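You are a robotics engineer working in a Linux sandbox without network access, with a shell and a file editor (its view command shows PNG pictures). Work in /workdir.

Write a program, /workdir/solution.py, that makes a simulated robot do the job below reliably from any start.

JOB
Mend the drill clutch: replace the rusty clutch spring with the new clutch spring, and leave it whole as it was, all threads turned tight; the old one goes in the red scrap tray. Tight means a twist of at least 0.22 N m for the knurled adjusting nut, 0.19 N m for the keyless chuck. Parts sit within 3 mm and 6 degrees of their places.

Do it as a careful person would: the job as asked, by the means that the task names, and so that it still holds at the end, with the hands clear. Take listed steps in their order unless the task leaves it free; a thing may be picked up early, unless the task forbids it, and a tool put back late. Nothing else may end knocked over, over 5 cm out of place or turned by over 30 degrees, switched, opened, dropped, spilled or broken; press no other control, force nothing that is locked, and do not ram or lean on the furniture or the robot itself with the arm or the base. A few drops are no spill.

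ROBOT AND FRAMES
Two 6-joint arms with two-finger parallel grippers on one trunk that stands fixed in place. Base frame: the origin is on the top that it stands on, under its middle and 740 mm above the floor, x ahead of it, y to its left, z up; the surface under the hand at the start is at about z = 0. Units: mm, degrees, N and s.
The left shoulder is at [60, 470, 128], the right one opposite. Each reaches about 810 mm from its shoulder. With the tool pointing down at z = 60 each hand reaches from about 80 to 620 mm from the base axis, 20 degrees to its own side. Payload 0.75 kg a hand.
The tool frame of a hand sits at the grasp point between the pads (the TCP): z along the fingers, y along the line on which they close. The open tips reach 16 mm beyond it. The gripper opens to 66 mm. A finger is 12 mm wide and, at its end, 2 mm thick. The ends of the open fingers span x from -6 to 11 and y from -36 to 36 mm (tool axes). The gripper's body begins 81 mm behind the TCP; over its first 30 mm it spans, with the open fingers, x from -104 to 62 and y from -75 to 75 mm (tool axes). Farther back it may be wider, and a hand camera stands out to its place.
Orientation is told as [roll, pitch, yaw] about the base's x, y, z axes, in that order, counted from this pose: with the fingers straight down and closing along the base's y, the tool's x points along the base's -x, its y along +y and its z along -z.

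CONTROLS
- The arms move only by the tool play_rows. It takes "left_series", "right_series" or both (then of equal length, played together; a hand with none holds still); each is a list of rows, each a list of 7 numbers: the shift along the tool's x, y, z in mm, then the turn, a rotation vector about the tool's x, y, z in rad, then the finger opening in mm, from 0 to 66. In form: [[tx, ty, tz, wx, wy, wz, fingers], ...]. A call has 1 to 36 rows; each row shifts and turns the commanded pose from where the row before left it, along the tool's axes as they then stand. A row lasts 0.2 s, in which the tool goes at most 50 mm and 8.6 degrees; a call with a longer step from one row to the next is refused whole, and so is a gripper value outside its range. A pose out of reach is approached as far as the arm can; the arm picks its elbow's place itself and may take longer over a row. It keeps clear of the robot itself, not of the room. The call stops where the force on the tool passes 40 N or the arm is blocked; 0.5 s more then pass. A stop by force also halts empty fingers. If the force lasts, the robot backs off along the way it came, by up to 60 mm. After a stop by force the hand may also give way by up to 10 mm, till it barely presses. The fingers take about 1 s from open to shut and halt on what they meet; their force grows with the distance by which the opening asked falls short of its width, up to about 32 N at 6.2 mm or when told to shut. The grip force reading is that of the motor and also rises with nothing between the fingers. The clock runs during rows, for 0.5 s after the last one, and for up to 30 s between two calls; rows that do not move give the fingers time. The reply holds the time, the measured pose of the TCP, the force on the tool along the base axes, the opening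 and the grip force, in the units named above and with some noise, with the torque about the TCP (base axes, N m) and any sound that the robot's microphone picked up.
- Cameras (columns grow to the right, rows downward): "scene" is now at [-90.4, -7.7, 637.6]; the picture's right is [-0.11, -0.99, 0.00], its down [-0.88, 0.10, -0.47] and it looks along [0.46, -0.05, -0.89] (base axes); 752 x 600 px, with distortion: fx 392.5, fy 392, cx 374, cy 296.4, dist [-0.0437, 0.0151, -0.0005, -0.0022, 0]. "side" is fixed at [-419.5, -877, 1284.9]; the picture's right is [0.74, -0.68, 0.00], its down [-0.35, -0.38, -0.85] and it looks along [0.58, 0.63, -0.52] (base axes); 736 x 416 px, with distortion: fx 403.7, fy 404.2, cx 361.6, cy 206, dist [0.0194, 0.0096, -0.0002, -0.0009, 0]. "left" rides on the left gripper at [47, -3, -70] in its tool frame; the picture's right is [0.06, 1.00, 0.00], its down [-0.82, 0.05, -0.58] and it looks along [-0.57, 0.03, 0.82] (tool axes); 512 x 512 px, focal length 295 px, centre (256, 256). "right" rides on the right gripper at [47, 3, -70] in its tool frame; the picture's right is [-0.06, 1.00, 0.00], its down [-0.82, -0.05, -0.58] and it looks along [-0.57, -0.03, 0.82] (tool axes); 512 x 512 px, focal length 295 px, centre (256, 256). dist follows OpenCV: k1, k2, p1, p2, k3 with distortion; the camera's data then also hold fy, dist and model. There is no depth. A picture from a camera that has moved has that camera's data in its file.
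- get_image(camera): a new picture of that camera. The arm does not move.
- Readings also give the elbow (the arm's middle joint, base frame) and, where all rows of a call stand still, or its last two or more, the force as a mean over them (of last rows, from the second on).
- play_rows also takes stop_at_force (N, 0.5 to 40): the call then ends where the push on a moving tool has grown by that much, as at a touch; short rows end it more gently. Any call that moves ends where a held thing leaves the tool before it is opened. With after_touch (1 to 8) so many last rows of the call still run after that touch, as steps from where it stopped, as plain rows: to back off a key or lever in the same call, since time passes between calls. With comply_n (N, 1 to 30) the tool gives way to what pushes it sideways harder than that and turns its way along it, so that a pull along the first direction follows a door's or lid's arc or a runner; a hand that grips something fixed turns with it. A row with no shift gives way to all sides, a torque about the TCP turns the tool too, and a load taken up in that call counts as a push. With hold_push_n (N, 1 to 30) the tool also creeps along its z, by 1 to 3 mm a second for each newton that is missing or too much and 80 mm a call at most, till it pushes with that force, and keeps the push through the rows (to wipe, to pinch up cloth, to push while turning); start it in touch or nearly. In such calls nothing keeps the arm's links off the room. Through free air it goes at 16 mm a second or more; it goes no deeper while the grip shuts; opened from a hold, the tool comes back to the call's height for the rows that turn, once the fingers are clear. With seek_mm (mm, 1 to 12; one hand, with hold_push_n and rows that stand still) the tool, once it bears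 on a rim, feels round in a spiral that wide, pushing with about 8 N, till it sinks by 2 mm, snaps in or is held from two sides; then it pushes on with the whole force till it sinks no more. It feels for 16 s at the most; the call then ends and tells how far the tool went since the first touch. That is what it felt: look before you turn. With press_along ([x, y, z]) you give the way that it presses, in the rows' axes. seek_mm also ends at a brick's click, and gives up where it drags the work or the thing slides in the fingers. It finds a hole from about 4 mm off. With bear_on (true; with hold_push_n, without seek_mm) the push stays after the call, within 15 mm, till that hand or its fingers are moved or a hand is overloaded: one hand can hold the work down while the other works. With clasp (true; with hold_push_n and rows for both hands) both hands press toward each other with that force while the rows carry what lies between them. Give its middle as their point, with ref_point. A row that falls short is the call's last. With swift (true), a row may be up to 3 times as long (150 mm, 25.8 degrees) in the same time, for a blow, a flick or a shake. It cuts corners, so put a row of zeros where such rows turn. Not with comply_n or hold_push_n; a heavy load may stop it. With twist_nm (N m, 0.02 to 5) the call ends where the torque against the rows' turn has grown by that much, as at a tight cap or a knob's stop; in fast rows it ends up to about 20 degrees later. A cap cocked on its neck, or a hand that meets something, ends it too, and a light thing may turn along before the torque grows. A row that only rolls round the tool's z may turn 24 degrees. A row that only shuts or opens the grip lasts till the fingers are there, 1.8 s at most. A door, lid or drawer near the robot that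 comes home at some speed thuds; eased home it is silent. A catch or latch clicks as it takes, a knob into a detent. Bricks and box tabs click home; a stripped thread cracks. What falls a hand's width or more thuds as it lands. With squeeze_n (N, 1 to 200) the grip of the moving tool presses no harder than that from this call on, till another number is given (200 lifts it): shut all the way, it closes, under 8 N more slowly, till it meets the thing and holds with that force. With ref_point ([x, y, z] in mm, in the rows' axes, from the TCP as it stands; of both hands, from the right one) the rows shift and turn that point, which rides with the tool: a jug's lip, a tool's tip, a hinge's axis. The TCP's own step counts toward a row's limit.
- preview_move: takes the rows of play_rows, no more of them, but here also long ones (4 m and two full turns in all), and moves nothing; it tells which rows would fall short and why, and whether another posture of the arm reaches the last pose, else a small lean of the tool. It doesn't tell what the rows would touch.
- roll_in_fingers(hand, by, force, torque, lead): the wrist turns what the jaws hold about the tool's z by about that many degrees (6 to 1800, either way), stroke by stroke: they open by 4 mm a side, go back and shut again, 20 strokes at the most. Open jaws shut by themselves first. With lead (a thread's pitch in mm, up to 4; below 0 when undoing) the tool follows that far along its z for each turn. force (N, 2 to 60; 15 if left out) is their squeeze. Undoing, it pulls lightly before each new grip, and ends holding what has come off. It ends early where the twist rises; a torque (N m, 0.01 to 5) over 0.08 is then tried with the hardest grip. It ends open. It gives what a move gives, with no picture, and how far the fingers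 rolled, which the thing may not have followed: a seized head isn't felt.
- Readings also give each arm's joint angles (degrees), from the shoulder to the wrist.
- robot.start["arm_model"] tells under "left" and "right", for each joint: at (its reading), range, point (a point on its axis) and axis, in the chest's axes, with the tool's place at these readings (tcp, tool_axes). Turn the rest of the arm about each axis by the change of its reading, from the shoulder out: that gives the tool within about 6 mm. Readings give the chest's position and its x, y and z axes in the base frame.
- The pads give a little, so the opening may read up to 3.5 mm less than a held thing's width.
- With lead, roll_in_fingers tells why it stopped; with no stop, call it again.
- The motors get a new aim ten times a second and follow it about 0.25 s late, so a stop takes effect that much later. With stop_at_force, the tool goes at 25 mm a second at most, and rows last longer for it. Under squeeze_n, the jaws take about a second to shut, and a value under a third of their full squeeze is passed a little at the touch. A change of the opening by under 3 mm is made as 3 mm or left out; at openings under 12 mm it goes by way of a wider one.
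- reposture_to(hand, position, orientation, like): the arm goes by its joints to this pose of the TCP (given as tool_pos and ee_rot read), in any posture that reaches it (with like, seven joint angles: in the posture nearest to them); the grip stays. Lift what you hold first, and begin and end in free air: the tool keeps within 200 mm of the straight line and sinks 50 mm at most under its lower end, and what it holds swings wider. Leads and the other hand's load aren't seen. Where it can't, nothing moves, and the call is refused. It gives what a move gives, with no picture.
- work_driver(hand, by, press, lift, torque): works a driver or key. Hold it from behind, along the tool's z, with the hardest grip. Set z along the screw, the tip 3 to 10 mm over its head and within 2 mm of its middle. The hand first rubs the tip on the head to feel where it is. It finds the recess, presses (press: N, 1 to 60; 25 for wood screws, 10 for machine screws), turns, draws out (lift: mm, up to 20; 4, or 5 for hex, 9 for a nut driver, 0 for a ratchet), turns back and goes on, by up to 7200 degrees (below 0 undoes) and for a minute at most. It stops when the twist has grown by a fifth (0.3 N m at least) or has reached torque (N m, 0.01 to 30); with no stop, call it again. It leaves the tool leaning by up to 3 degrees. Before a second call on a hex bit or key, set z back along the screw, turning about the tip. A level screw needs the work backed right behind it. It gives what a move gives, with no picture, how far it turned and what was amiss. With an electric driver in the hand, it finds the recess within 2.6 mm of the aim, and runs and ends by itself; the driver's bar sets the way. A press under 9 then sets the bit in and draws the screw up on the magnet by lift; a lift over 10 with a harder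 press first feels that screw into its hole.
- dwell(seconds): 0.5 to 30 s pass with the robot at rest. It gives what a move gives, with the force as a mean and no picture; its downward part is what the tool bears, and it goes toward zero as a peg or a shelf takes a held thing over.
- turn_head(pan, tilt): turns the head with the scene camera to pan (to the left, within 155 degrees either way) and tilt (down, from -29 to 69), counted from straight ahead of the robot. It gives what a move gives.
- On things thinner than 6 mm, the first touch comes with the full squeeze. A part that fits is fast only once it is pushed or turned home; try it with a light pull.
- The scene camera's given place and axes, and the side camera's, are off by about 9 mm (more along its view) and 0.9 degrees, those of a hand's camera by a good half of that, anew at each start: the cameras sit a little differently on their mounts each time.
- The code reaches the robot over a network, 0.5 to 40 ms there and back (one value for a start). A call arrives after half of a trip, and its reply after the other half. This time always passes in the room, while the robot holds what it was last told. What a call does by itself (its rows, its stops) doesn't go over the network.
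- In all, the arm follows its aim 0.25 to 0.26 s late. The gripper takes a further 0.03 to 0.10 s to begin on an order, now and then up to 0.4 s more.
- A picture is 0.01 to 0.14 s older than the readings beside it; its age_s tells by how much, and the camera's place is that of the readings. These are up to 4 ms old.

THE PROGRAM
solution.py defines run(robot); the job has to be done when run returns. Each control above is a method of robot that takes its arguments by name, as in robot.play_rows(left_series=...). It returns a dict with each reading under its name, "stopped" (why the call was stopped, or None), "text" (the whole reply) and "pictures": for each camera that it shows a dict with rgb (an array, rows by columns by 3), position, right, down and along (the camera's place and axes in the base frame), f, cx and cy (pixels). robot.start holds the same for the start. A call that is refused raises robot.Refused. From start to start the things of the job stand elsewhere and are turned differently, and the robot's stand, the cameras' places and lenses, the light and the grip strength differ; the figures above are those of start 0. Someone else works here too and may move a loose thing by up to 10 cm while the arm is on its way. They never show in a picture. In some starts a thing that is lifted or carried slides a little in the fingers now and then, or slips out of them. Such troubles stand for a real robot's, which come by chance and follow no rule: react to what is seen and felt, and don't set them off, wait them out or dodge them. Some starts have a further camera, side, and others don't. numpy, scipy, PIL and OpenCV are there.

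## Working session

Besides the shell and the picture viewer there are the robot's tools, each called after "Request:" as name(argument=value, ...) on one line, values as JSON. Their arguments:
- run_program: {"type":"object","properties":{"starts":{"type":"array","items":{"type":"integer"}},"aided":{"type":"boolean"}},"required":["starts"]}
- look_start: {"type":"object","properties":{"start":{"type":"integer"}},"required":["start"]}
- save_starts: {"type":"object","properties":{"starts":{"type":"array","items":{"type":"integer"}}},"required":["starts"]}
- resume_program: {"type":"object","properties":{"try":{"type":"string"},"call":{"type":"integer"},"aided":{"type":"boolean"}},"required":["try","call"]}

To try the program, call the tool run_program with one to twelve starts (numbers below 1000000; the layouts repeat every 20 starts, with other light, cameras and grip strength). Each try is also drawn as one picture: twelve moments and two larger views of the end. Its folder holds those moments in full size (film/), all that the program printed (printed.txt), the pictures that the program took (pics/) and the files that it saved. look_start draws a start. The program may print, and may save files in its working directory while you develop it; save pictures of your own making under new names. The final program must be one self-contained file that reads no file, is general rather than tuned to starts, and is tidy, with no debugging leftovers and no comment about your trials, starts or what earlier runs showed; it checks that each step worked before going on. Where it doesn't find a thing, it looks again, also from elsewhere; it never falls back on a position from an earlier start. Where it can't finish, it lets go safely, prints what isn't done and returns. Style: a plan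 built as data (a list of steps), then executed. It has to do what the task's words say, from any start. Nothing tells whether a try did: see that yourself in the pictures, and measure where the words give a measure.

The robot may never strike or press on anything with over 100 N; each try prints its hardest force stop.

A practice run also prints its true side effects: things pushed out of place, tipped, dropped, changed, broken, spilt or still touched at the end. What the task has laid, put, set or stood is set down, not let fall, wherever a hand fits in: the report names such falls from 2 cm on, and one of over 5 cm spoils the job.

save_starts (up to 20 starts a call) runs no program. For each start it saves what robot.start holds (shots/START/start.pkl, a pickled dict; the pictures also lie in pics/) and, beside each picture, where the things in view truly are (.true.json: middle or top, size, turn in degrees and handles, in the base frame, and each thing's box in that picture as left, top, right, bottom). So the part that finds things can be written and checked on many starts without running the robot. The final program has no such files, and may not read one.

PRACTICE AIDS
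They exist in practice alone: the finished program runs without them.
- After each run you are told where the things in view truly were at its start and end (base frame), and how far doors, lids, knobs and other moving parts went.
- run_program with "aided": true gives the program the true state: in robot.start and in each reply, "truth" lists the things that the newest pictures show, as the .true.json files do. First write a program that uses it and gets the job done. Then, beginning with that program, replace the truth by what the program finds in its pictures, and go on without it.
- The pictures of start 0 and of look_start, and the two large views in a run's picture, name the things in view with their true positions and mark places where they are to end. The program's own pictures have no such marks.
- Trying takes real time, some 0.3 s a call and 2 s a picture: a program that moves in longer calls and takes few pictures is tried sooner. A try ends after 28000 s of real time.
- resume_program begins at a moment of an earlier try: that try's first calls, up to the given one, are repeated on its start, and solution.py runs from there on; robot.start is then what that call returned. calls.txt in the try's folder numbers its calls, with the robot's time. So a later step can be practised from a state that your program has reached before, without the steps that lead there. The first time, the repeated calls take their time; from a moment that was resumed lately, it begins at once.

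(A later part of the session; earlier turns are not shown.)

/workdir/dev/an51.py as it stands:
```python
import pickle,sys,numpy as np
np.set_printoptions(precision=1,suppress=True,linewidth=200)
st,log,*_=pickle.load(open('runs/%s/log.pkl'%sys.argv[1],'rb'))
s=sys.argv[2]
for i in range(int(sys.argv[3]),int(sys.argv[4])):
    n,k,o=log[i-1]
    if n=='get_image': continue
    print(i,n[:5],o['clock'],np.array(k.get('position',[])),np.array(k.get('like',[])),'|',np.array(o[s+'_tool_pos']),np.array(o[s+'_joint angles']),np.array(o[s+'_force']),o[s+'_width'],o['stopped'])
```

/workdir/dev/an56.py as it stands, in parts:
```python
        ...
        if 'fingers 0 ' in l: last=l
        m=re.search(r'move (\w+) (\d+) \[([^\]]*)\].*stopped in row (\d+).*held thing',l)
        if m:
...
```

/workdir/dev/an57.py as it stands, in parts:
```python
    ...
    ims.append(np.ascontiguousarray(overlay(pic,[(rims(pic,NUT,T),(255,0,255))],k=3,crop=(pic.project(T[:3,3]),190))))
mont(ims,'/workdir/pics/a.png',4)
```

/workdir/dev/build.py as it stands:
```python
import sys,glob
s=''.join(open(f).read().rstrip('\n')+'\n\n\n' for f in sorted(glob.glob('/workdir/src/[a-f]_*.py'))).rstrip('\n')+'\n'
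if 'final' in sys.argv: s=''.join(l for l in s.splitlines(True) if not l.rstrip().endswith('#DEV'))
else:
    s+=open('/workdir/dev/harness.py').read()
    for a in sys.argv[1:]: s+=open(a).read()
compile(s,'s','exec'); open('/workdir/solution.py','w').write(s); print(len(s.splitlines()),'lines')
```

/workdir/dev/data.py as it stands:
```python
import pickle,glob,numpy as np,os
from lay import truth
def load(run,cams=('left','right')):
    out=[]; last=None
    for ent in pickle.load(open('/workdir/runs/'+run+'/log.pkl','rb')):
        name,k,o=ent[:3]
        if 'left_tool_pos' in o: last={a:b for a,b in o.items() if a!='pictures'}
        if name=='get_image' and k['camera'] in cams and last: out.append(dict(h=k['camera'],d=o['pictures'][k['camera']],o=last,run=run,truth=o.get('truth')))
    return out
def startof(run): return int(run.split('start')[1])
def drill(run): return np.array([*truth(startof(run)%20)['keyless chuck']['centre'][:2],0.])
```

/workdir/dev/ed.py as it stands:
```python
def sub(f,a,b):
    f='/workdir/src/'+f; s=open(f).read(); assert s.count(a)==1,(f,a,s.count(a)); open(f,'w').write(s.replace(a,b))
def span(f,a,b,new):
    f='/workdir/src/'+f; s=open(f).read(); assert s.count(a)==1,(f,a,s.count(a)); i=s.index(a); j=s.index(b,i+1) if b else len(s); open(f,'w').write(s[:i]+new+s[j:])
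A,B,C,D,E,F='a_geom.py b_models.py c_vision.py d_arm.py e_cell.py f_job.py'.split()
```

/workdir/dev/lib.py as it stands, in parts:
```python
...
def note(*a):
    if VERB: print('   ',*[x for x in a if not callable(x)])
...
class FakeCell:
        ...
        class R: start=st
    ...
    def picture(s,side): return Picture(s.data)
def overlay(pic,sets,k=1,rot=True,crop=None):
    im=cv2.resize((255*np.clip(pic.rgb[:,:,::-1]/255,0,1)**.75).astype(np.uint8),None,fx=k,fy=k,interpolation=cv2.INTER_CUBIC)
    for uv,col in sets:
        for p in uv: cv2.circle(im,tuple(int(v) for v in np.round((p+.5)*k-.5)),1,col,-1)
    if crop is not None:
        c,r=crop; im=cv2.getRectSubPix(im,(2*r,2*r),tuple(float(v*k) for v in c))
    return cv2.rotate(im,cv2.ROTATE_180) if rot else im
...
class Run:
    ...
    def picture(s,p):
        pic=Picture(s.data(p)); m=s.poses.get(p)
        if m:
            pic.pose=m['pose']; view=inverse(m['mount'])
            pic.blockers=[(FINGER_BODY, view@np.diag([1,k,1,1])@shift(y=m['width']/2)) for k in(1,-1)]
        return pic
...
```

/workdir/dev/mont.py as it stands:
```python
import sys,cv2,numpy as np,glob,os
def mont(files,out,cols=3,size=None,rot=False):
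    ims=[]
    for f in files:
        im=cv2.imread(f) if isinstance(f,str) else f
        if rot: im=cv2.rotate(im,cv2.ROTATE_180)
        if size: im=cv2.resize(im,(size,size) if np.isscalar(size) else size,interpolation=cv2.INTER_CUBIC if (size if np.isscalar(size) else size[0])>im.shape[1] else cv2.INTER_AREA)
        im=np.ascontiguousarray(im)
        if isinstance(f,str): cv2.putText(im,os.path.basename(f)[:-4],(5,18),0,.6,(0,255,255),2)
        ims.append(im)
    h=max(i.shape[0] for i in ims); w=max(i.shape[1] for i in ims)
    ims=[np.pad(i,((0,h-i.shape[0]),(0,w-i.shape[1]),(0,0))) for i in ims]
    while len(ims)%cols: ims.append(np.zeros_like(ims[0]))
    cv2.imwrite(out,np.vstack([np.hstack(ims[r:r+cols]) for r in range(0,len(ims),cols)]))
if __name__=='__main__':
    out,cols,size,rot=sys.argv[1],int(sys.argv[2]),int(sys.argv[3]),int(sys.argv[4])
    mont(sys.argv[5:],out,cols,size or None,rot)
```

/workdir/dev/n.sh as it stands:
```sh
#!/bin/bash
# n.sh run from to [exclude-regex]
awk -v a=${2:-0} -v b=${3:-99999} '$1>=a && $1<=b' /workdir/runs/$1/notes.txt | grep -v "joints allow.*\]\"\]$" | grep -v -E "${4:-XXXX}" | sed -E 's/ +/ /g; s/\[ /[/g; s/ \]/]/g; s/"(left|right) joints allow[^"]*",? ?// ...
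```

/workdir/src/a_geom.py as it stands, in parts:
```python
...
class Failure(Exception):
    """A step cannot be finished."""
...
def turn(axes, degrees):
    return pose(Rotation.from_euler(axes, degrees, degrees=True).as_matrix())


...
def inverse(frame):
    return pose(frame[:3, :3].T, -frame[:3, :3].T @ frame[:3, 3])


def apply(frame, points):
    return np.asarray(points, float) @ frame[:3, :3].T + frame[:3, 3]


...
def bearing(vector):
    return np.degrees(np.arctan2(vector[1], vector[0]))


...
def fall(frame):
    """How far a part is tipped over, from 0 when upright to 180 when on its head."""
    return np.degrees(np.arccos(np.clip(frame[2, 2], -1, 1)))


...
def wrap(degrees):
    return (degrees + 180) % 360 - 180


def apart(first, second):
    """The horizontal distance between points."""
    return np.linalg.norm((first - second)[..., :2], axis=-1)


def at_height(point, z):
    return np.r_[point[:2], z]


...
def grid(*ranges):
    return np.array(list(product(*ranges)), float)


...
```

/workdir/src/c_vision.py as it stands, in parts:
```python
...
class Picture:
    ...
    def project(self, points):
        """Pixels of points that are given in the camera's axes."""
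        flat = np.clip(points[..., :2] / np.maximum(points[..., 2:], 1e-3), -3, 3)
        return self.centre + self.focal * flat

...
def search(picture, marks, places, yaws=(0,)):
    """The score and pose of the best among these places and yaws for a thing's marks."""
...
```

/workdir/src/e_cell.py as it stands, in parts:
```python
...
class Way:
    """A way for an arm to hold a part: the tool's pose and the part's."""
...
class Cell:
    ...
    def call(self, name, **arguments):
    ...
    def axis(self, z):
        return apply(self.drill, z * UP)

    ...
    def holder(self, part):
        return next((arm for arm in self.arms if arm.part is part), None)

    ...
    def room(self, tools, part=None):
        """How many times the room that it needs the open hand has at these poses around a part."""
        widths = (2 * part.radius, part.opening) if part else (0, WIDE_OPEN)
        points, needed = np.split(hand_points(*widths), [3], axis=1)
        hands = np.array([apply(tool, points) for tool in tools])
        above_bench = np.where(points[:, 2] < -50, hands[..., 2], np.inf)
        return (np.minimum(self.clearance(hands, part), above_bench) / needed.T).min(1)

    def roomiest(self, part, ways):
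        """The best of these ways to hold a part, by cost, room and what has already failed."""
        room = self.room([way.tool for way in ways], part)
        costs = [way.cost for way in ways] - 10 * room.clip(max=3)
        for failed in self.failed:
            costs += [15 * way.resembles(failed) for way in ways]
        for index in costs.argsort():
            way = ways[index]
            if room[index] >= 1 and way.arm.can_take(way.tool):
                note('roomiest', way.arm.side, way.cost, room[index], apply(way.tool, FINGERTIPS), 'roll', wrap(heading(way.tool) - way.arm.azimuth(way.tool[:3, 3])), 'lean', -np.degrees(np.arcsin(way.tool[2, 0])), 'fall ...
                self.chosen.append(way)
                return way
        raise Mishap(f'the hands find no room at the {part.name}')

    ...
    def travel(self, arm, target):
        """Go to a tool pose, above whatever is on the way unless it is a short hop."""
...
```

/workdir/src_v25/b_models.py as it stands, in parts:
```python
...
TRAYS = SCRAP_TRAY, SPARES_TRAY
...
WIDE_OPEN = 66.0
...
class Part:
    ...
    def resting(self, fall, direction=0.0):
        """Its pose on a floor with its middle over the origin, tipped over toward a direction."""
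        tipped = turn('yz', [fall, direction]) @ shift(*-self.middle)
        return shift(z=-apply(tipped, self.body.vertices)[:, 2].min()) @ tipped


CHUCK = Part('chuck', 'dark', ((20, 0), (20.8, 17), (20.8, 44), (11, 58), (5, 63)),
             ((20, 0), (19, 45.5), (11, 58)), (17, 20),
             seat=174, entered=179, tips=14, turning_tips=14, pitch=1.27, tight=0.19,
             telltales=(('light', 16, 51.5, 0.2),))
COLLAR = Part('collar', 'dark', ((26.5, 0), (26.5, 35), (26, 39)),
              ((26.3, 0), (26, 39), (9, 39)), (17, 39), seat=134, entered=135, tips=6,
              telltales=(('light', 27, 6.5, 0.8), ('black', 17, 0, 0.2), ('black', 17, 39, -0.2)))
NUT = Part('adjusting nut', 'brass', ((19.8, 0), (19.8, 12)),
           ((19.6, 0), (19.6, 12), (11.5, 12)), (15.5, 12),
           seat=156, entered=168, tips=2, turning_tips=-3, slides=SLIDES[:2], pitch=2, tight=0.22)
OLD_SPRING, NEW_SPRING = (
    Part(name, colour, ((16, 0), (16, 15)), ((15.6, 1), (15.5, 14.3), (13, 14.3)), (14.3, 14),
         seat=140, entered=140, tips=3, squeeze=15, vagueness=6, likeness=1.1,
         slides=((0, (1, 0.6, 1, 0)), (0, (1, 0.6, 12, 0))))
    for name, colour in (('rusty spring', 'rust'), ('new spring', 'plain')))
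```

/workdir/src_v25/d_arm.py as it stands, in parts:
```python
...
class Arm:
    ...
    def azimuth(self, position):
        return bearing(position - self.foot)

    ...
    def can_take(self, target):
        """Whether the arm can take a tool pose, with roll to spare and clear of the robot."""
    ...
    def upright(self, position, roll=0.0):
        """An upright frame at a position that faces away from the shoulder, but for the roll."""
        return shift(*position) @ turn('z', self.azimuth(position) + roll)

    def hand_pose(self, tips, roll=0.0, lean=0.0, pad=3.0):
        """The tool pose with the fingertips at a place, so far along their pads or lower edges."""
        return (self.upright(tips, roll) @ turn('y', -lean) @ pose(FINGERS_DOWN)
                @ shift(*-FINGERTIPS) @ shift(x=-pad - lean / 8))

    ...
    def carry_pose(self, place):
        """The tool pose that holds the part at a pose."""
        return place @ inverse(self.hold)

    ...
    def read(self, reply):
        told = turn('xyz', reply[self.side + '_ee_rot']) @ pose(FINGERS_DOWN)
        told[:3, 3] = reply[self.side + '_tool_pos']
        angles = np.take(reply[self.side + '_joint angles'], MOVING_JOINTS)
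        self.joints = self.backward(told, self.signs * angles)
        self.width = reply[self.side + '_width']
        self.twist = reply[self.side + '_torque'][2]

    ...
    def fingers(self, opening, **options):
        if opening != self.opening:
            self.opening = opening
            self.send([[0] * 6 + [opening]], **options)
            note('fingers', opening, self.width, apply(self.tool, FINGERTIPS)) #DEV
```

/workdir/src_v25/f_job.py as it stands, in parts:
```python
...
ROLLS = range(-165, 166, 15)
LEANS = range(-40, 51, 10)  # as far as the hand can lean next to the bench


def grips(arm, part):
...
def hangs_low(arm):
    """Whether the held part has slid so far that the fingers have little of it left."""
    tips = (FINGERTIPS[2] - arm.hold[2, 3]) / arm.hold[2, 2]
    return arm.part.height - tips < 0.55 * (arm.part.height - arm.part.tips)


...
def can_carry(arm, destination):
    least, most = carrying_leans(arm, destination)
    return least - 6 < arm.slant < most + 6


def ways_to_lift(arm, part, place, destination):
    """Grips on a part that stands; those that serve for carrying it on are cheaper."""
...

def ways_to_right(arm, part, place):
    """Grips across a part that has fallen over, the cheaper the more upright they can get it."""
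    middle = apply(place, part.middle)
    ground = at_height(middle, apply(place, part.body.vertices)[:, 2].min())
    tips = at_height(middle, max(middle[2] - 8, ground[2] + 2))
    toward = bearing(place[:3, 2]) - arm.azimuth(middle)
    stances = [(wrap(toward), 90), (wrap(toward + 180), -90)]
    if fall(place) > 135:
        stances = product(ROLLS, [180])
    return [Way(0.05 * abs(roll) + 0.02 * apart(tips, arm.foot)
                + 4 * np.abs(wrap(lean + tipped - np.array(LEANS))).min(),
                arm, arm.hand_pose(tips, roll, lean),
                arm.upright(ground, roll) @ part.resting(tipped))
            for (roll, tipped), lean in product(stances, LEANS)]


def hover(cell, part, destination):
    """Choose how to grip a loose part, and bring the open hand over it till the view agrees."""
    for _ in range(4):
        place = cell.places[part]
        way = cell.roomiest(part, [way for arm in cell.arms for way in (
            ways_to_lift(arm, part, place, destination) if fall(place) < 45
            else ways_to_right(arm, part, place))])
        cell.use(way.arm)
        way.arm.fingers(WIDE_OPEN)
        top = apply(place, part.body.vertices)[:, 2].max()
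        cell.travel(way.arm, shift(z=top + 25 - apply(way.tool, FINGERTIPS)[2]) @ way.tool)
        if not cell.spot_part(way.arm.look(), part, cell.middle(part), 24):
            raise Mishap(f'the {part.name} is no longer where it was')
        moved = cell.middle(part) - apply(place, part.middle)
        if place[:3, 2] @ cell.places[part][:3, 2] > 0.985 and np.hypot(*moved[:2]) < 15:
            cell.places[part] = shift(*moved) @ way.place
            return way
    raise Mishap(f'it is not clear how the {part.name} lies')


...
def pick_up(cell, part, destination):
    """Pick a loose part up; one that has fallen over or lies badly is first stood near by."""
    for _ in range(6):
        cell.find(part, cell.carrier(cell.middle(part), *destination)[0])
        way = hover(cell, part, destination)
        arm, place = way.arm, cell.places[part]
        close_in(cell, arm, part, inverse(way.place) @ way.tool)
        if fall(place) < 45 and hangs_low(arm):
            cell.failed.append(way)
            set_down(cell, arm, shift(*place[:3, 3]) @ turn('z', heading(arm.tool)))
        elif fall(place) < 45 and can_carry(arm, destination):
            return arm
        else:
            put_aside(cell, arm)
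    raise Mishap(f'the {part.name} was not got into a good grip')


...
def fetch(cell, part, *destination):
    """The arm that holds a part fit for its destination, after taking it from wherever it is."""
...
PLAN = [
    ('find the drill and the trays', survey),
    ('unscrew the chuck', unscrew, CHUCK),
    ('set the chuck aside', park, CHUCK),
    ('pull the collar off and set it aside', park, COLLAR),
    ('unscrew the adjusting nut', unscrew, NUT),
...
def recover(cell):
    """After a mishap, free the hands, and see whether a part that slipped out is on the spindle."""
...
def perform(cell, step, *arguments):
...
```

```bash
cd /workdir; cat > dev/e65.py <<'E'
import sys; sys.path.insert(0,'/workdir/dev')
from ed import *
span(F,"def ways_to_right(","def hover(",'''def ways_to_right(arm, part, place):
    """Grips across a part that is tipped over, the cheaper the more upright they can get it."""
    middle = apply(place, part.middle)
    ground = at_height(middle, apply(place, part.body.vertices)[:, 2].min())
    toward = bearing(place[:3, 2]) - arm.azimuth(middle)
    stances = [(wrap(toward), fall(place)), (wrap(toward + 180), -fall(place))]
    if fall(place) > 180 - ASKEW:
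        stances = product(ROLLS, [180])
    heights = {max(middle[2] - 8, ground[2] + 2): 0, middle[2] + 1: 15}
    return [Way(cost + 0.05 * abs(roll) + 0.02 * apart(middle, arm.foot) + 0.1 * abs(lean)
                + 4 * np.abs(wrap(lean + tipped - np.array(LEANS))).min().round(-1),
                arm, arm.hand_pose(at_height(middle, z), roll, lean),
                arm.upright(ground, roll) @ part.resting(tipped))
            for (roll, tipped), lean, (z, cost) in product(stances, LEANS, heights.items())]


''')
sub(F,"LEANS = range(-40, 51, 10)  # as far as the hand can lean next to the bench\n","LEANS = range(-40, 51, 10)  # as far as the hand can lean next to the bench\nASKEW = 10.0  # the tilt from which a part has to be gripped on its level diameter\n")
sub(F,"ways_to_lift(arm, part, place, destination) if fall(place) < 45","ways_to_lift(arm, part, place, destination) if fall(place) < ASKEW")
sub(F,"        if fall(place) < 45 and hangs_low(arm):","        if fall(place) < 1 and hangs_low(arm):")
sub(F,"elif fall(place) < 45 and can_carry(arm, destination):","elif fall(place) < 1 and can_carry(arm, destination):")
sub(E,"""        costs = [way.cost for way in ways] - 10 * room.clip(max=3)
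""","""        costs = [way.cost for way in ways] - 10 * room.clip(max=3) + 1000 * (1 - room).clip(min=0)
""")
sub(E,"if room[index] >= 1 and way.arm.can_take(way.tool):","if room[index] > 0.3 and way.arm.can_take(way.tool):")
E
python3 dev/e65.py; cat > dev/x8.py <<'E'

def _drop(cell, part, count):
    rng = np.random.default_rng(int(abs(cell.axis(0)[0] * 1000)) + 7 * count + len(part.name))
    def carry_and_drop(cell):
        arm = fetch(cell, part)
        for _ in range(200):
            if count % 2: spot = apply(cell.places[TRAYS[rng.integers(2)]], rng.uniform(-75, 75, 3) * [1, 1, 0])
            else: spot = apply(turn('z', rng.uniform(0, 360)), [rng.uniform(80, 200), 0, 0]) + cell.axis(0)
            T = arm.carry_pose(arm.upright(at_height(spot, cell.top + 12), rng.uniform(-30, 30)))
            if arm.can_take(T) and cell.room([T], part)[0] > 1.5 and apart(spot, cell.axis(0)) > 70: break
        cell.travel(arm, T)
        arm.fingers(WIDE_OPEN); cell.call('dwell', seconds=2); note('DROP', part.name, spot)
        recover(cell)
    perform(cell, carry_and_drop)
    t = _ST['clock']; n = sum('MISHAP' in l for l in _N)
    try: perform(cell, park, part); ok = 'ok'
    except Failure as f: ok = 'FAILED'
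    note('RESULT', part.name, ok, round(_ST['clock'] - t), sum('MISHAP' in l for l in _N) - n)
    if ok != 'ok':
        _print(part.name, count, 'FAILED'); recover(cell)
        if cell.holder(part): raise Failure('stuck')
        cell.places.pop(part, None)
    return ok == 'ok'
_print = print
def print(*a):
    if not str(a[0]).startswith('Setback'): _print(*a)
def drops(cell, part, n):
    for count in range(n):
        if not _drop(cell, part, count): break
PLAN[:] = [PLAN[0], PLAN[1], ('drop chuck', drops, CHUCK, 3), ('drop collar', drops, COLLAR, 3), PLAN[4], ('drop nut', drops, NUT, 4), ('drop rusty', drops, OLD_SPRING, 3), PLAN[-1]]
E
python3 dev/build.py dev/x8.py; python3 dev/names.py
```

```text
1930 lines
undefined {'self', 'part'} unused set()
unused attrs {'__init__', '__getattr__', '__post_init__'}
unknown attrs set()
```

Request:
run_program(starts=[0,1,2,3,4,6,7,10], aided=true)

```text
start 0: the program ran to its end; ended at 929 s after 528 calls; force stops 0; side effects: rw worn was dropped, not set down; rw nut was dropped, not set down; rw chuck was dropped, not set down; picture: runs/049_start0/film.png
truly, at the start (base frame, mm): clutch spring middle [145.0, 151.0, 12.0], turned -62.0 degrees; clutch collar middle [230.0, 0.0, 154.0], turned -90.0 degrees; keyless chuck middle [230.0, 0.0, 206.0], turned -90.0 degrees; red scrap tray top [240.0, -200.0, 4.0], turned -90.0 degrees; leaflet middle [473.0, 371.0, 133.0], turned -79.0 degrees; scrap tray middle [240.0, -200.0, 13.0], turned -90.0 degrees
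truly, at the end (base frame, mm): clutch spring middle [145.0, 151.0, 12.0], turned -62.0 degrees; knurled adjusting nut middle [699.0, -392.0, 20.0], turned 171.0 degrees; clutch collar middle [94.0, 8.0, 20.0], turned 5.0 degrees; keyless chuck middle [266.0, 271.0, 32.0], turned 63.0 degrees; rusty clutch spring middle [139.0, -15.0, 8.0], turned -62.0 degrees; red scrap tray top [240.0, -200.0, 4.0], turned -90.0 degrees; leaflet middle [473.0, 371.0, 133.0], turned -79.0 degrees; scrap tray middle [240.0, -200.0, 13.0], turned -90.0 degrees
collar 0 FAILED
adjusting nut 0 FAILED
rusty spring 0 FAILED
The new spring is in, the drill is whole and tight, and the old spring is scrapped.
clock 929.2 calls 528 pics 138 cpu 103

start 1: the program ran to its end; ended at 1106 s after 659 calls; force stops 0; side effects: rw collar on the floor; rw nut was dropped, not set down; rw chuck was dropped, not set down; picture: runs/049_start1/film.png
truly, at the start (base frame, mm): clutch spring middle [220.0, 87.0, 12.0], turned -72.0 degrees; clutch collar middle [280.0, -100.0, 154.0], turned -90.0 degrees; keyless chuck middle [280.0, -100.0, 206.0], turned -90.0 degrees; red scrap tray top [290.0, -300.0, 4.0], turned -90.0 degrees; scrap tray middle [290.0, -300.0, 13.0], turned -90.0 degrees
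truly, at the end (base frame, mm): clutch spring middle [220.0, 87.0, 12.0], turned -72.0 degrees; knurled adjusting nut middle [383.0, -489.0, 6.0], turned -114.0 degrees; clutch collar middle [1072.0, -928.0, -713.0], turned 163.0 degrees; keyless chuck middle [105.0, -174.0, 32.0], turned -51.0 degrees; rusty clutch spring middle [356.0, -638.0, 8.0], turned 0.0 degrees; red scrap tray top [290.0, -299.0, 4.0], turned -90.0 degrees; scrap tray middle [290.0, -299.0, 13.0], turned -90.0 degrees
collar 0 FAILED
The new spring is in, the drill is whole and tight, and the old spring is scrapped.
clock 1106.4 calls 659 pics 181 cpu 166

start 2: the program ran to its end; ended at 1267 s after 654 calls; force stops 1, the hardest at 54 N; side effects: rw chuck was dropped, not set down; rw nut was dropped, not set down; picture: runs/049_start2/film.png
truly, at the start (base frame, mm): clutch spring middle [220.0, 258.0, 12.0], turned -108.0 degrees; clutch collar middle [180.0, 100.0, 154.0], turned -90.0 degrees; keyless chuck middle [180.0, 100.0, 206.0], turned -90.0 degrees; red scrap tray top [190.0, -100.0, 4.0], turned -90.0 degrees; leaflet middle [454.0, 416.0, 133.0], turned -91.0 degrees; spares tray middle [220.0, 258.0, 6.0], turned -108.0 degrees
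truly, at the end (base frame, mm): clutch spring middle [219.0, 258.0, 12.0], turned -108.0 degrees; knurled adjusting nut middle [94.0, 19.0, 6.0], turned -43.0 degrees; clutch collar middle [12.0, 195.0, 20.0], turned -138.0 degrees; keyless chuck middle [15.0, 345.0, 21.0], turned -59.0 degrees; rusty clutch spring middle [331.0, -304.0, 8.0], turned -108.0 degrees; red scrap tray top [190.0, -100.0, 4.0], turned -90.0 degrees; leaflet middle [453.0, 417.0, 133.0], turned -91.0 degrees; spares tray middle [221.0, 258.0, 6.0], turned -108.0 degrees
chuck 2 FAILED
adjusting nut 0 FAILED
The new spring is in, the drill is whole and tight, and the old spring is scrapped.
clock 1266.6 calls 654 pics 192 cpu 264

start 3: the program ran to its end; ended at 760 s after 508 calls; force stops 0; side effects: rw worn was dropped, not set down; rw chuck was dropped, not set down; rw nut was dropped, not set down; picture: runs/049_start3/film.png
truly, at the start (base frame, mm): clutch spring middle [162.0, 99.0, 12.0], turned -98.0 degrees; clutch collar middle [180.0, -50.0, 154.0], turned -90.0 degrees; keyless chuck middle [180.0, -50.0, 206.0], turned -90.0 degrees; red scrap tray top [190.0, -250.0, 4.0], turned -90.0 degrees; scrap tray middle [190.0, -250.0, 13.0], turned -90.0 degrees; leaflet middle [523.0, 180.0, 133.0], turned -83.0 degrees
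truly, at the end (base frame, mm): clutch spring middle [162.0, 99.0, 12.0], turned -98.0 degrees; knurled adjusting nut middle [13.0, -220.0, 6.0], turned -67.0 degrees; clutch collar middle [32.0, -73.0, 26.0], turned 130.0 degrees; keyless chuck middle [-38.0, -148.0, 21.0], turned 112.0 degrees; rusty clutch spring middle [62.0, -50.0, 8.0], turned 64.0 degrees; red scrap tray top [190.0, -250.0, 4.0], turned -90.0 degrees; scrap tray middle [190.0, -250.0, 13.0], turned -90.0 degrees; leaflet middle [523.0, 180.0, 133.0], turned -83.0 degrees
chuck 0 FAILED
collar 0 FAILED
rusty spring 2 FAILED
The new spring is in, the drill is whole and tight, and the old spring is scrapped.
clock 759.5 calls 508 pics 141 cpu 98

start 4: the program ran to its end; ended at 1395 s after 761 calls; force stops 0; side effects: rw nut was dropped, not set down; rw chuck was dropped, not set down; picture: runs/049_start4/film.png
truly, at the start (base frame, mm): clutch spring middle [240.0, 191.0, 12.0], turned -65.0 degrees; clutch collar middle [280.0, 0.0, 154.0], turned -90.0 degrees; keyless chuck middle [280.0, 0.0, 206.0], turned -90.0 degrees; red scrap tray top [290.0, -200.0, 4.0], turned -90.0 degrees; leaflet middle [482.0, 367.0, 133.0], turned -91.0 degrees; scrap tray middle [290.0, -200.0, 13.0], turned -90.0 degrees; spares tray middle [240.0, 191.0, 6.0], turned -65.0 degrees
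truly, at the end (base frame, mm): clutch spring middle [240.0, 191.0, 12.0], turned -65.0 degrees; knurled adjusting nut middle [113.0, -148.0, 6.0], turned -125.0 degrees; clutch collar middle [303.0, 371.0, 27.0], turned 8.0 degrees; keyless chuck middle [58.0, 187.0, 32.0], turned 79.0 degrees; rusty clutch spring middle [376.0, -419.0, 8.0], turned -85.0 degrees; red scrap tray top [291.0, -207.0, 4.0], turned -91.0 degrees; leaflet middle [482.0, 367.0, 133.0], turned -91.0 degrees; scrap tray middle [291.0, -207.0, 13.0], turned -91.0 degrees; spares tray middle [240.0, 191.0, 6.0], turned -65.0 degrees
collar 0 FAILED
The new spring is in, the drill is whole and tight, and the old spring is scrapped.
clock 1395.5 calls 761 pics 211 cpu 157

start 6: the program ran to its end; ended at 1358 s after 728 calls; force stops 13, the hardest at 56 N; side effects: rw chuck on the floor; rw worn was dropped, not set down; rw chuck was dropped, not set down; rw nut was dropped, not set down; picture: runs/049_start6/film.png
truly, at the start (base frame, mm): clutch spring middle [128.0, 177.0, 12.0], turned -117.0 degrees; clutch collar middle [130.0, -50.0, 154.0], turned -90.0 degrees; keyless chuck middle [130.0, -50.0, 206.0], turned -90.0 degrees; red scrap tray top [140.0, -250.0, 4.0], turned -90.0 degrees; leaflet middle [408.0, 240.0, 133.0], turned -106.0 degrees; scrap tray middle [140.0, -250.0, 13.0], turned -90.0 degrees
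truly, at the end (base frame, mm): clutch spring middle [128.0, 177.0, 12.0], turned -117.0 degrees; knurled adjusting nut middle [366.0, -439.0, 6.0], turned 50.0 degrees; clutch collar middle [365.0, -291.0, 20.0], turned 93.0 degrees; keyless chuck middle [-18.0, 769.0, -719.0], turned 53.0 degrees; red scrap tray top [136.0, -248.0, 4.0], turned -88.0 degrees; leaflet middle [408.0, 240.0, 133.0], turned -107.0 degrees; scrap tray middle [136.0, -248.0, 13.0], turned -88.0 degrees
chuck 0 FAILED
rusty spring 2 FAILED
The new spring is in, the drill is whole and tight, and the old spring is scrapped.
clock 1358.3 calls 728 pics 201 cpu 240

start 7: the program ran to its end; ended at 1535 s after 713 calls; force stops 0; side effects: rw worn was dropped, not set down; rw nut was dropped, not set down; rw chuck was dropped, not set down; picture: runs/049_start7/film.png
truly, at the start (base frame, mm): clutch spring middle [275.0, 213.0, 12.0], turned -60.0 degrees; clutch collar middle [180.0, 50.0, 154.0], turned -90.0 degrees; keyless chuck middle [180.0, 50.0, 206.0], turned -90.0 degrees; red scrap tray top [190.0, -150.0, 4.0], turned -90.0 degrees; spares tray middle [275.0, 213.0, 6.0], turned -60.0 degrees; leaflet middle [511.0, 344.0, 133.0], turned -101.0 degrees
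truly, at the end (base frame, mm): clutch spring middle [275.0, 213.0, 12.0], turned -60.0 degrees; knurled adjusting nut middle [256.0, 96.0, 16.0], turned -55.0 degrees; clutch collar middle [242.0, 148.0, 26.0], turned 80.0 degrees; keyless chuck middle [7.0, -211.0, 32.0], turned -24.0 degrees; rusty clutch spring middle [135.0, 227.0, 16.0], turned -119.0 degrees; red scrap tray top [190.0, -150.0, 4.0], turned -90.0 degrees; leaflet middle [511.0, 344.0, 133.0], turned -101.0 degrees; spares tray middle [275.0, 213.0, 6.0], turned -60.0 degrees
collar 1 FAILED
adjusting nut 0 FAILED
rusty spring 0 FAILED
The new spring is in, the drill is whole and tight, and the old spring is scrapped.
clock 1535.1 calls 713 pics 197 cpu 307

start 10: the program ran to its end; ended at 1459 s after 747 calls; force stops 0; side effects: rw chuck was dropped, not set down; rw nut was dropped, not set down; picture: runs/049_start10/film.png
truly, at the start (base frame, mm): clutch spring middle [330.0, 254.0, 12.0], turned -68.0 degrees; clutch collar middle [230.0, 50.0, 154.0], turned -90.0 degrees; keyless chuck middle [230.0, 50.0, 206.0], turned -90.0 degrees; red scrap tray top [240.0, -150.0, 4.0], turned -90.0 degrees; spares tray middle [330.0, 254.0, 6.0], turned -68.0 degrees; leaflet middle [585.0, 335.0, 133.0], turned -79.0 degrees
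truly, at the end (base frame, mm): 
chuck 0 FAILED
The new spring is in, the drill is whole and tight, and the old spring is scrapped.
clock 1458.6 calls 747 pics 213 cpu 213
```

```bash
cd /workdir; cat > dev/an58.py <<'E'
import glob,re,sys,collections
tot=collections.Counter()
for f in sorted(glob.glob('runs/%s_*/notes.txt'%sys.argv[1])):
    L=open(f).read().splitlines(); mis=[]; tr=[]; t0=None; fd=[]
    for l in L:
        if ' DROP ' in l: mis=[]; tr=[]; fd=[]; t0=l.split()[0]; name=l.split('DROP ')[1].split(' [')[0].split()[0]; spot=l.split('[')[1].split()[:2]
        if t0 and 'TRUTH' in l and name in l: tr.append(re.sub(r'\.0','',l[l.index('['):]).split(' yaw')[0])
        if t0 and ' found ' in l: fd.append(l.split()[2])
        if 'MISHAP' in l: mis.append(re.sub(r'the (left|right) arm|the (chuck|collar|adjusting nut|rusty spring)|stopped in row \d+ \(\w+ hand\):|was stopped:','',l.split('MISHAP ')[1]).strip()[:24])
        if 'RESULT' in l:
            tot['FAILED' in l]+=1
            if 'FAILED' in l or len(mis)>2: print(f[9:16],t0,name,'FAIL' if 'FAILED' in l else 'ok',tr[0] if tr else '',fd[:1],dict(collections.Counter(mis)))
print(tot)
E
python3 dev/an58.py 049
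```

```text
start0/ 430.2 collar FAIL  ['p75'] {'the hands find no room a': 6, 'is no longer where it wa': 3}
start0/ 655.3 adjusting FAIL  ['p99'] {'the hands find no room a': 9}
start0/ 726.7 rusty FAIL [143, -18, 8] [0, 16] tilt 0 ['p111'] {'the hands find no room a': 3, 'the fingers missed': 6}
start1/ 432.8 collar FAIL [902, -878, -713] [-747, -680] tilt 90 ['p75'] {'is no longer where it wa': 8, 'the hands find no room a': 1}
start10 124.5 chuck FAIL  ['p16'] {'is no longer where it wa': 9}
start10 642.8 collar ok [477, 71, 46] [27, 66] tilt 0 ['p79'] {'the hands find no room a': 3, 'is no longer where it wa': 2}
start10 1079.9 adjusting ok [333, 256, 26] [20, 32] tilt 180 ['p143'] {'is no longer where it wa': 5, 'the hands find no room a': 2}
start2/ 333.2 chuck FAIL [15, 345, 21] [-4, 46] tilt 90 ['p56'] {'out of reach': 9}
start2/ 523.6 collar ok [151, 213, 26] [-1, 52] tilt 15 ['p80'] {'the hands find no room a': 2, 'is no longer where it wa': 4, 'it is not clear how  lie': 2}
start2/ 993.6 adjusting FAIL  ['p136'] {'the hands find no room a': 9}
start3/ 120.6 chuck FAIL [-37, -127, 42] [13, 72] tilt 90 ['p16'] {'the hands find no room a': 8, 'the held thing left the ': 1}
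start3/ 186.2 collar FAIL  ['p32'] {'the hands find no room a': 9}
start3/ 733.7 rusty FAIL  ['p132'] {'the hands find no room a': 9}
start4/ 490.4 collar FAIL [212, -36, 28] [0, 56] tilt 162 ['p82'] {'is no longer where it wa': 2, 'does not reach [323. 258': 1, 'it is not clear how  lie': 6}
start6/ 123.8 chuck FAIL  ['p26'] {'the hands find no room a': 1, 'the force on the tool pa': 8}
start6/ 881.7 rusty ok [240, -3, 19] [11, 27] tilt 0 ['p136'] {'the force on the tool pa': 5}
start6/ 1222.3 rusty FAIL  ['p184'] {'is no longer where it wa': 8, 'the hands find no room a': 1}
start7/ 658.6 collar FAIL  ['p117'] {'is no longer where it wa': 6, 'it is not clear how  lie': 3}
start7/ 1273.4 adjusting FAIL  ['p166'] {'the hands find no room a': 9}
start7/ 1323.6 rusty FAIL  ['p178'] {'is no longer where it wa': 9}
Counter({False: 60, True: 16})
```

```bash
cd /workdir; cat > dev/an59.py <<'E'
from lib import *
import re
ims=[]
for a in sys.argv[2:]:
    s,t0=a.split(':'); name='%s_start%s'%(sys.argv[1],s); R=Run(name)
    L=[l for l in open('/workdir/runs/%s/notes.txt'%name) if float(l.split()[0])>=float(t0)]
    i=[k for k,l in enumerate(L) if ' found ' in l][0]
    ps=[int(L[i].split()[2][1:])]; ps.append(ps[0]+1)
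    print('--',a,re.sub(' +',' ',L[i-1])[14:110].strip(),'|',re.sub(' +',' ',L[i])[14:].strip())
    for l in [l for l in L[i+1:i+40] if 'resting' in l or 'roomiest' in l or 'MISHAP' in l][:3]: print('     ',re.sub(' +',' ',l)[14:125].strip())
    mid=np.array(re.search(r'\[([^\]]*)\]',L[i]).group(1).split(),float)
    for p in ps:
        pic=R.picture(p); c=pic.project(apply(inverse(pic.pose),mid))
        im=np.ascontiguousarray(overlay(pic,[(c[None]+grid([-1,0,1],[-1,0,1]),(255,0,255))],k=1,crop=(np.clip(c,150,362),150))); cv2.putText(im,'%s p%d'%(s,p),(5,18),0,.6,(0,255,255),2); ims.append(im)
mont(ims,'/workdir/pics/a.png',6)
E
cd dev; python3 an59.py 049 0:430 0:727 10:124 4:491 7:659 7:1324 6:124 6:1223 2:524
```

```text
-- 0:430 5 resting collar [(0.94, 0), (1.29, 90), (1.56, 180)] | 5 found collar 1.56 [103.5 2.2 19.5] 180.00 0.00
      5 MISHAP the hands find no room at the collar
      6 resting collar [(0.99, 0), (1.09, 90), (1.54, 180)]
      6 MISHAP the hands find no room at the collar
-- 0:727 11 resting rusty spring [(1.44, 0), (1.13, 90)] | 11 found rusty spring 1.64 [150. -18.9 7.5] 0.00 0.00
      11 MISHAP the hands find no room at the rusty spring
      12 resting rusty spring [(1.38, 0), (1.1, 90)]
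      12 MISHAP the hands find no room at the rusty spring
-- 10:124 resting chuck [(1.38, 0), (1.02, 90), (1.14, 180)] | found chuck 1.58 [ 77.3 -25.9 31.5] 0.00 0.00
      roomiest left 51.94 1.23 [ 71.8 -23.1 19.1] roll -120.42 lean 40.00 fall 0.00
      MISHAP the chuck is no longer where it was
      resting chuck [(1.37, 0), (1.02, 90), (1.18, 180)]
-- 4:491 2 spot collar 0.70 [ 280.5 -131.5 2. ] | 2 found collar 1.35 [221.2 -34.9 14.6] 160.52 -12.02
      2 roomiest right 512.06 1.31 [221.8 -35. 16. ] roll 95.73 lean -30.00 fall 160.52
      3 resting collar [(0.96, 0), (1.11, 90), (1.49, 180), (1.38, 155), (1.43, 161)]
      3 roomiest right 390.59 3.12 [219.4 -35.7 27.6] roll -30.40 lean 50.00 fall 180.00
-- 7:659 17 spot collar 0.71 [264.7 243.4 2. ] | 17 found collar 1.38 [251.5 139.4 19.5] 0.00 0.00
      17 roomiest left 18.15 1.72 [251.6 133.5 9.7] roll -30.19 lean 32.00 fall 0.00
      18 MISHAP the collar is no longer where it was
      19 resting collar [(1.21, 0), (1.02, 90), (0.95, 180), (1.18, 43), (1.2, 49)]
-- 7:1324 78 spot rusty spring 0.71 [440.5 127.8 2. ] | 78 found rusty spring 1.17 [270.7 99.3 17.3] 0.00 0.00
      78 roomiest left 49.99 0.50 [270.8 93.3 19.5] roll -30.40 lean 48.00 fall 0.00
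      79 resting rusty spring [(0.85, 0), (0.69, 90), (0.76, 55), (0.75, 31), (0.77, 61)]
      79 MISHAP the rusty spring is no longer where it was
-- 6:124 resting chuck [(0.99, 0), (1.0, 90), (0.89, 180)] | found chuck 1.37 [645.9 331. 20.8] 90.00 -55.00
      MISHAP the hands find no room at the chuck
      6 MISHAP the left arm was stopped: stopped in row 8 (left hand): the force on the tool passed its limit at 53 N
      6 MISHAP the left arm was stopped: stopped in row 2 (left hand): the force on the tool passed its limit at 44 N
-- 6:1223 84 spot rusty spring 0.69 [ 433. -107.2 2. ] | 84 found rusty spring 1.37 [333. -43.7 7.5] 0.00 0.00
      84 roomiest right 24.03 0.76 [327.1 -43.3 6.7] roll 120.24 lean 32.00 fall 0.00
      85 MISHAP the rusty spring is no longer where it was
      86 resting rusty spring [(1.34, 0), (1.22, 90), (1.11, 19), (1.23, 22), (1.3, 33)]
-- 2:524 0 resting collar [(1.31, 0), (1.09, 90), (1.12, 180), (1.3, 26), (1.31, 25)] | 0 found collar 1.51 [141.5 211.3 11.8] 25.47 118.88
      0 MISHAP the hands find no room at the collar
      1 resting collar [(1.34, 0), (1.1, 90), (1.13, 180), (1.36, 25), (1.36, 24)]
      1 roomiest left 31.07 1.63 [138.6 207.5 13.8] roll 168.79 lean -20.00 fall 24.07
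```

View /workdir/pics/a.png

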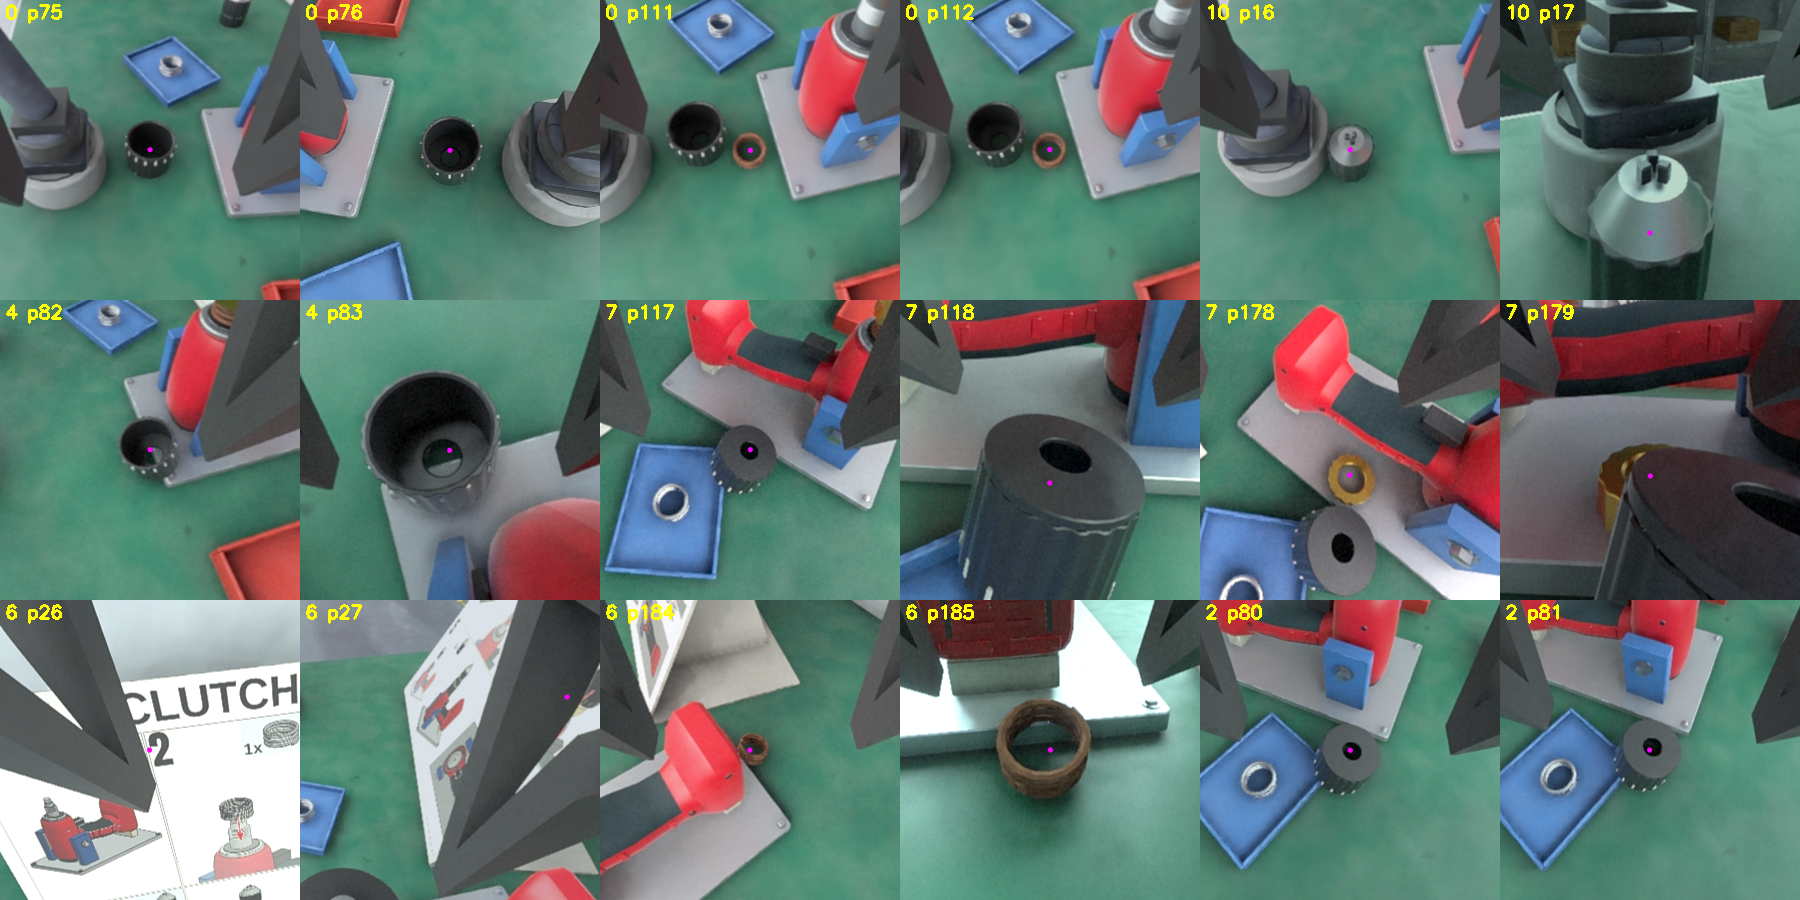

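```bash
cd /workdir; cat > dev/an60.py <<'E'
import glob,re,numpy as np,collections
d=collections.defaultdict(list); n=collections.Counter()
for f in sorted(glob.glob('runs/0[34]*/notes.txt')):
    for l in open(f):
        m=re.search(r' hold (chuck|collar|adjusting nut|rusty spring|new spring) .*change \[([^\]]*)\]',l)
        if m:
            c=np.array(m.group(2).split(),float); n[m.group(1)]+=1
            if c[2]<-4: d[m.group(1)].append(int(-c[2]))
for k in d: print(k,n[k],sorted(d[k]))
E
python3 dev/an60.py; W=140 bash dev/n.sh 049_start6 124 200 "drill [0-9]|TEXT|tray|settle|spot|finger|resting|TRUTH" | sed -E 's/miss (\[[^]]*\]) \[[^]]*\]/miss \1/' | tail -12; python3 dev/an51.py 049_start6 left 92 100 | cut -c1-150
```

```text
chuck 381 [4, 4, 5, 11, 13, 15, 17, 22]
collar 334 [4, 4, 6, 6, 6, 6, 7, 7, 8, 8]
new spring 171 [4, 4, 5, 5, 6, 9, 14]
adjusting nut 718 [4, 5, 5, 6, 6, 6, 6, 8, 9, 10, 11]
rusty spring 229 [5, 6, 6, 8, 10, 11, 12]
 127.8 c77 p15 move right 7 [222. -79. 204.1] miss [0. -0.3 1.1]
 136.1 c79 p16 move right 7 [193.9 -143.6 289.6] miss [-0. -0.7 -0.4]
 142.9 c81 p17 move right 7 [73.1 -42.2 289.7] miss [-0.6 0.5 -0.3]
 148.3 c83 p18 move right 11 [351.6 -165.8 288.4] miss [2.6 -2.2 -1.6]
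 158.9 c85 p19 move right 15 [-49.9 -157.5 289.6] miss [0. -2.2 -0.4]
 163.9 c87 p20 move right 16 [349.2 -331.3 291.2] miss [-1.5 -0.5 1.2]
 172.9 c89 p21 move right 13 [260.6 16.8 287.2] miss [-2.8 1.2 -2.8]
 180.0 c91 p22 move right 19 [287.8 -482.6 309.7] miss [-0.1 -1.2 -0.3]
 184.8 c92 p22 move left 21 [224.7 27. 202.3] miss [-0.7 0. -0.7]
 194.0 c94 p23 move left 8 [201.8 94.8 290.5] miss [-0.1 1.8 0.5]
92 play_ 184.8 [] [] | [227.5  29.3 217.2] [71.1 23.   0.  60.2 -4.5 96.5  0. ] [ 0.9 -0.9  4.2] 66.0 None
94 play_ 194.0 [] [] | [205.   98.3 305.2] [ 70.8  10.1   0.   62.2  -4.4 107.2  -0.7] [  4.  -11.5   7.5] 66.0 None
96 play_ 203.0 [] [] | [ 66.5  -0.9 304.9] [ 90.9  29.8   0.   31.3  -4.5 116.7  -0.8] [-0.3 14.4 -9.4] 66.0 None
98 play_ 218.7 [] [] | [385.7 294.5 306.8] [ 30.6   3.8   0.   70.3  -4.4 105.4  -0.6] [ 8.6 -5.4  7. ] 66.0 None
```

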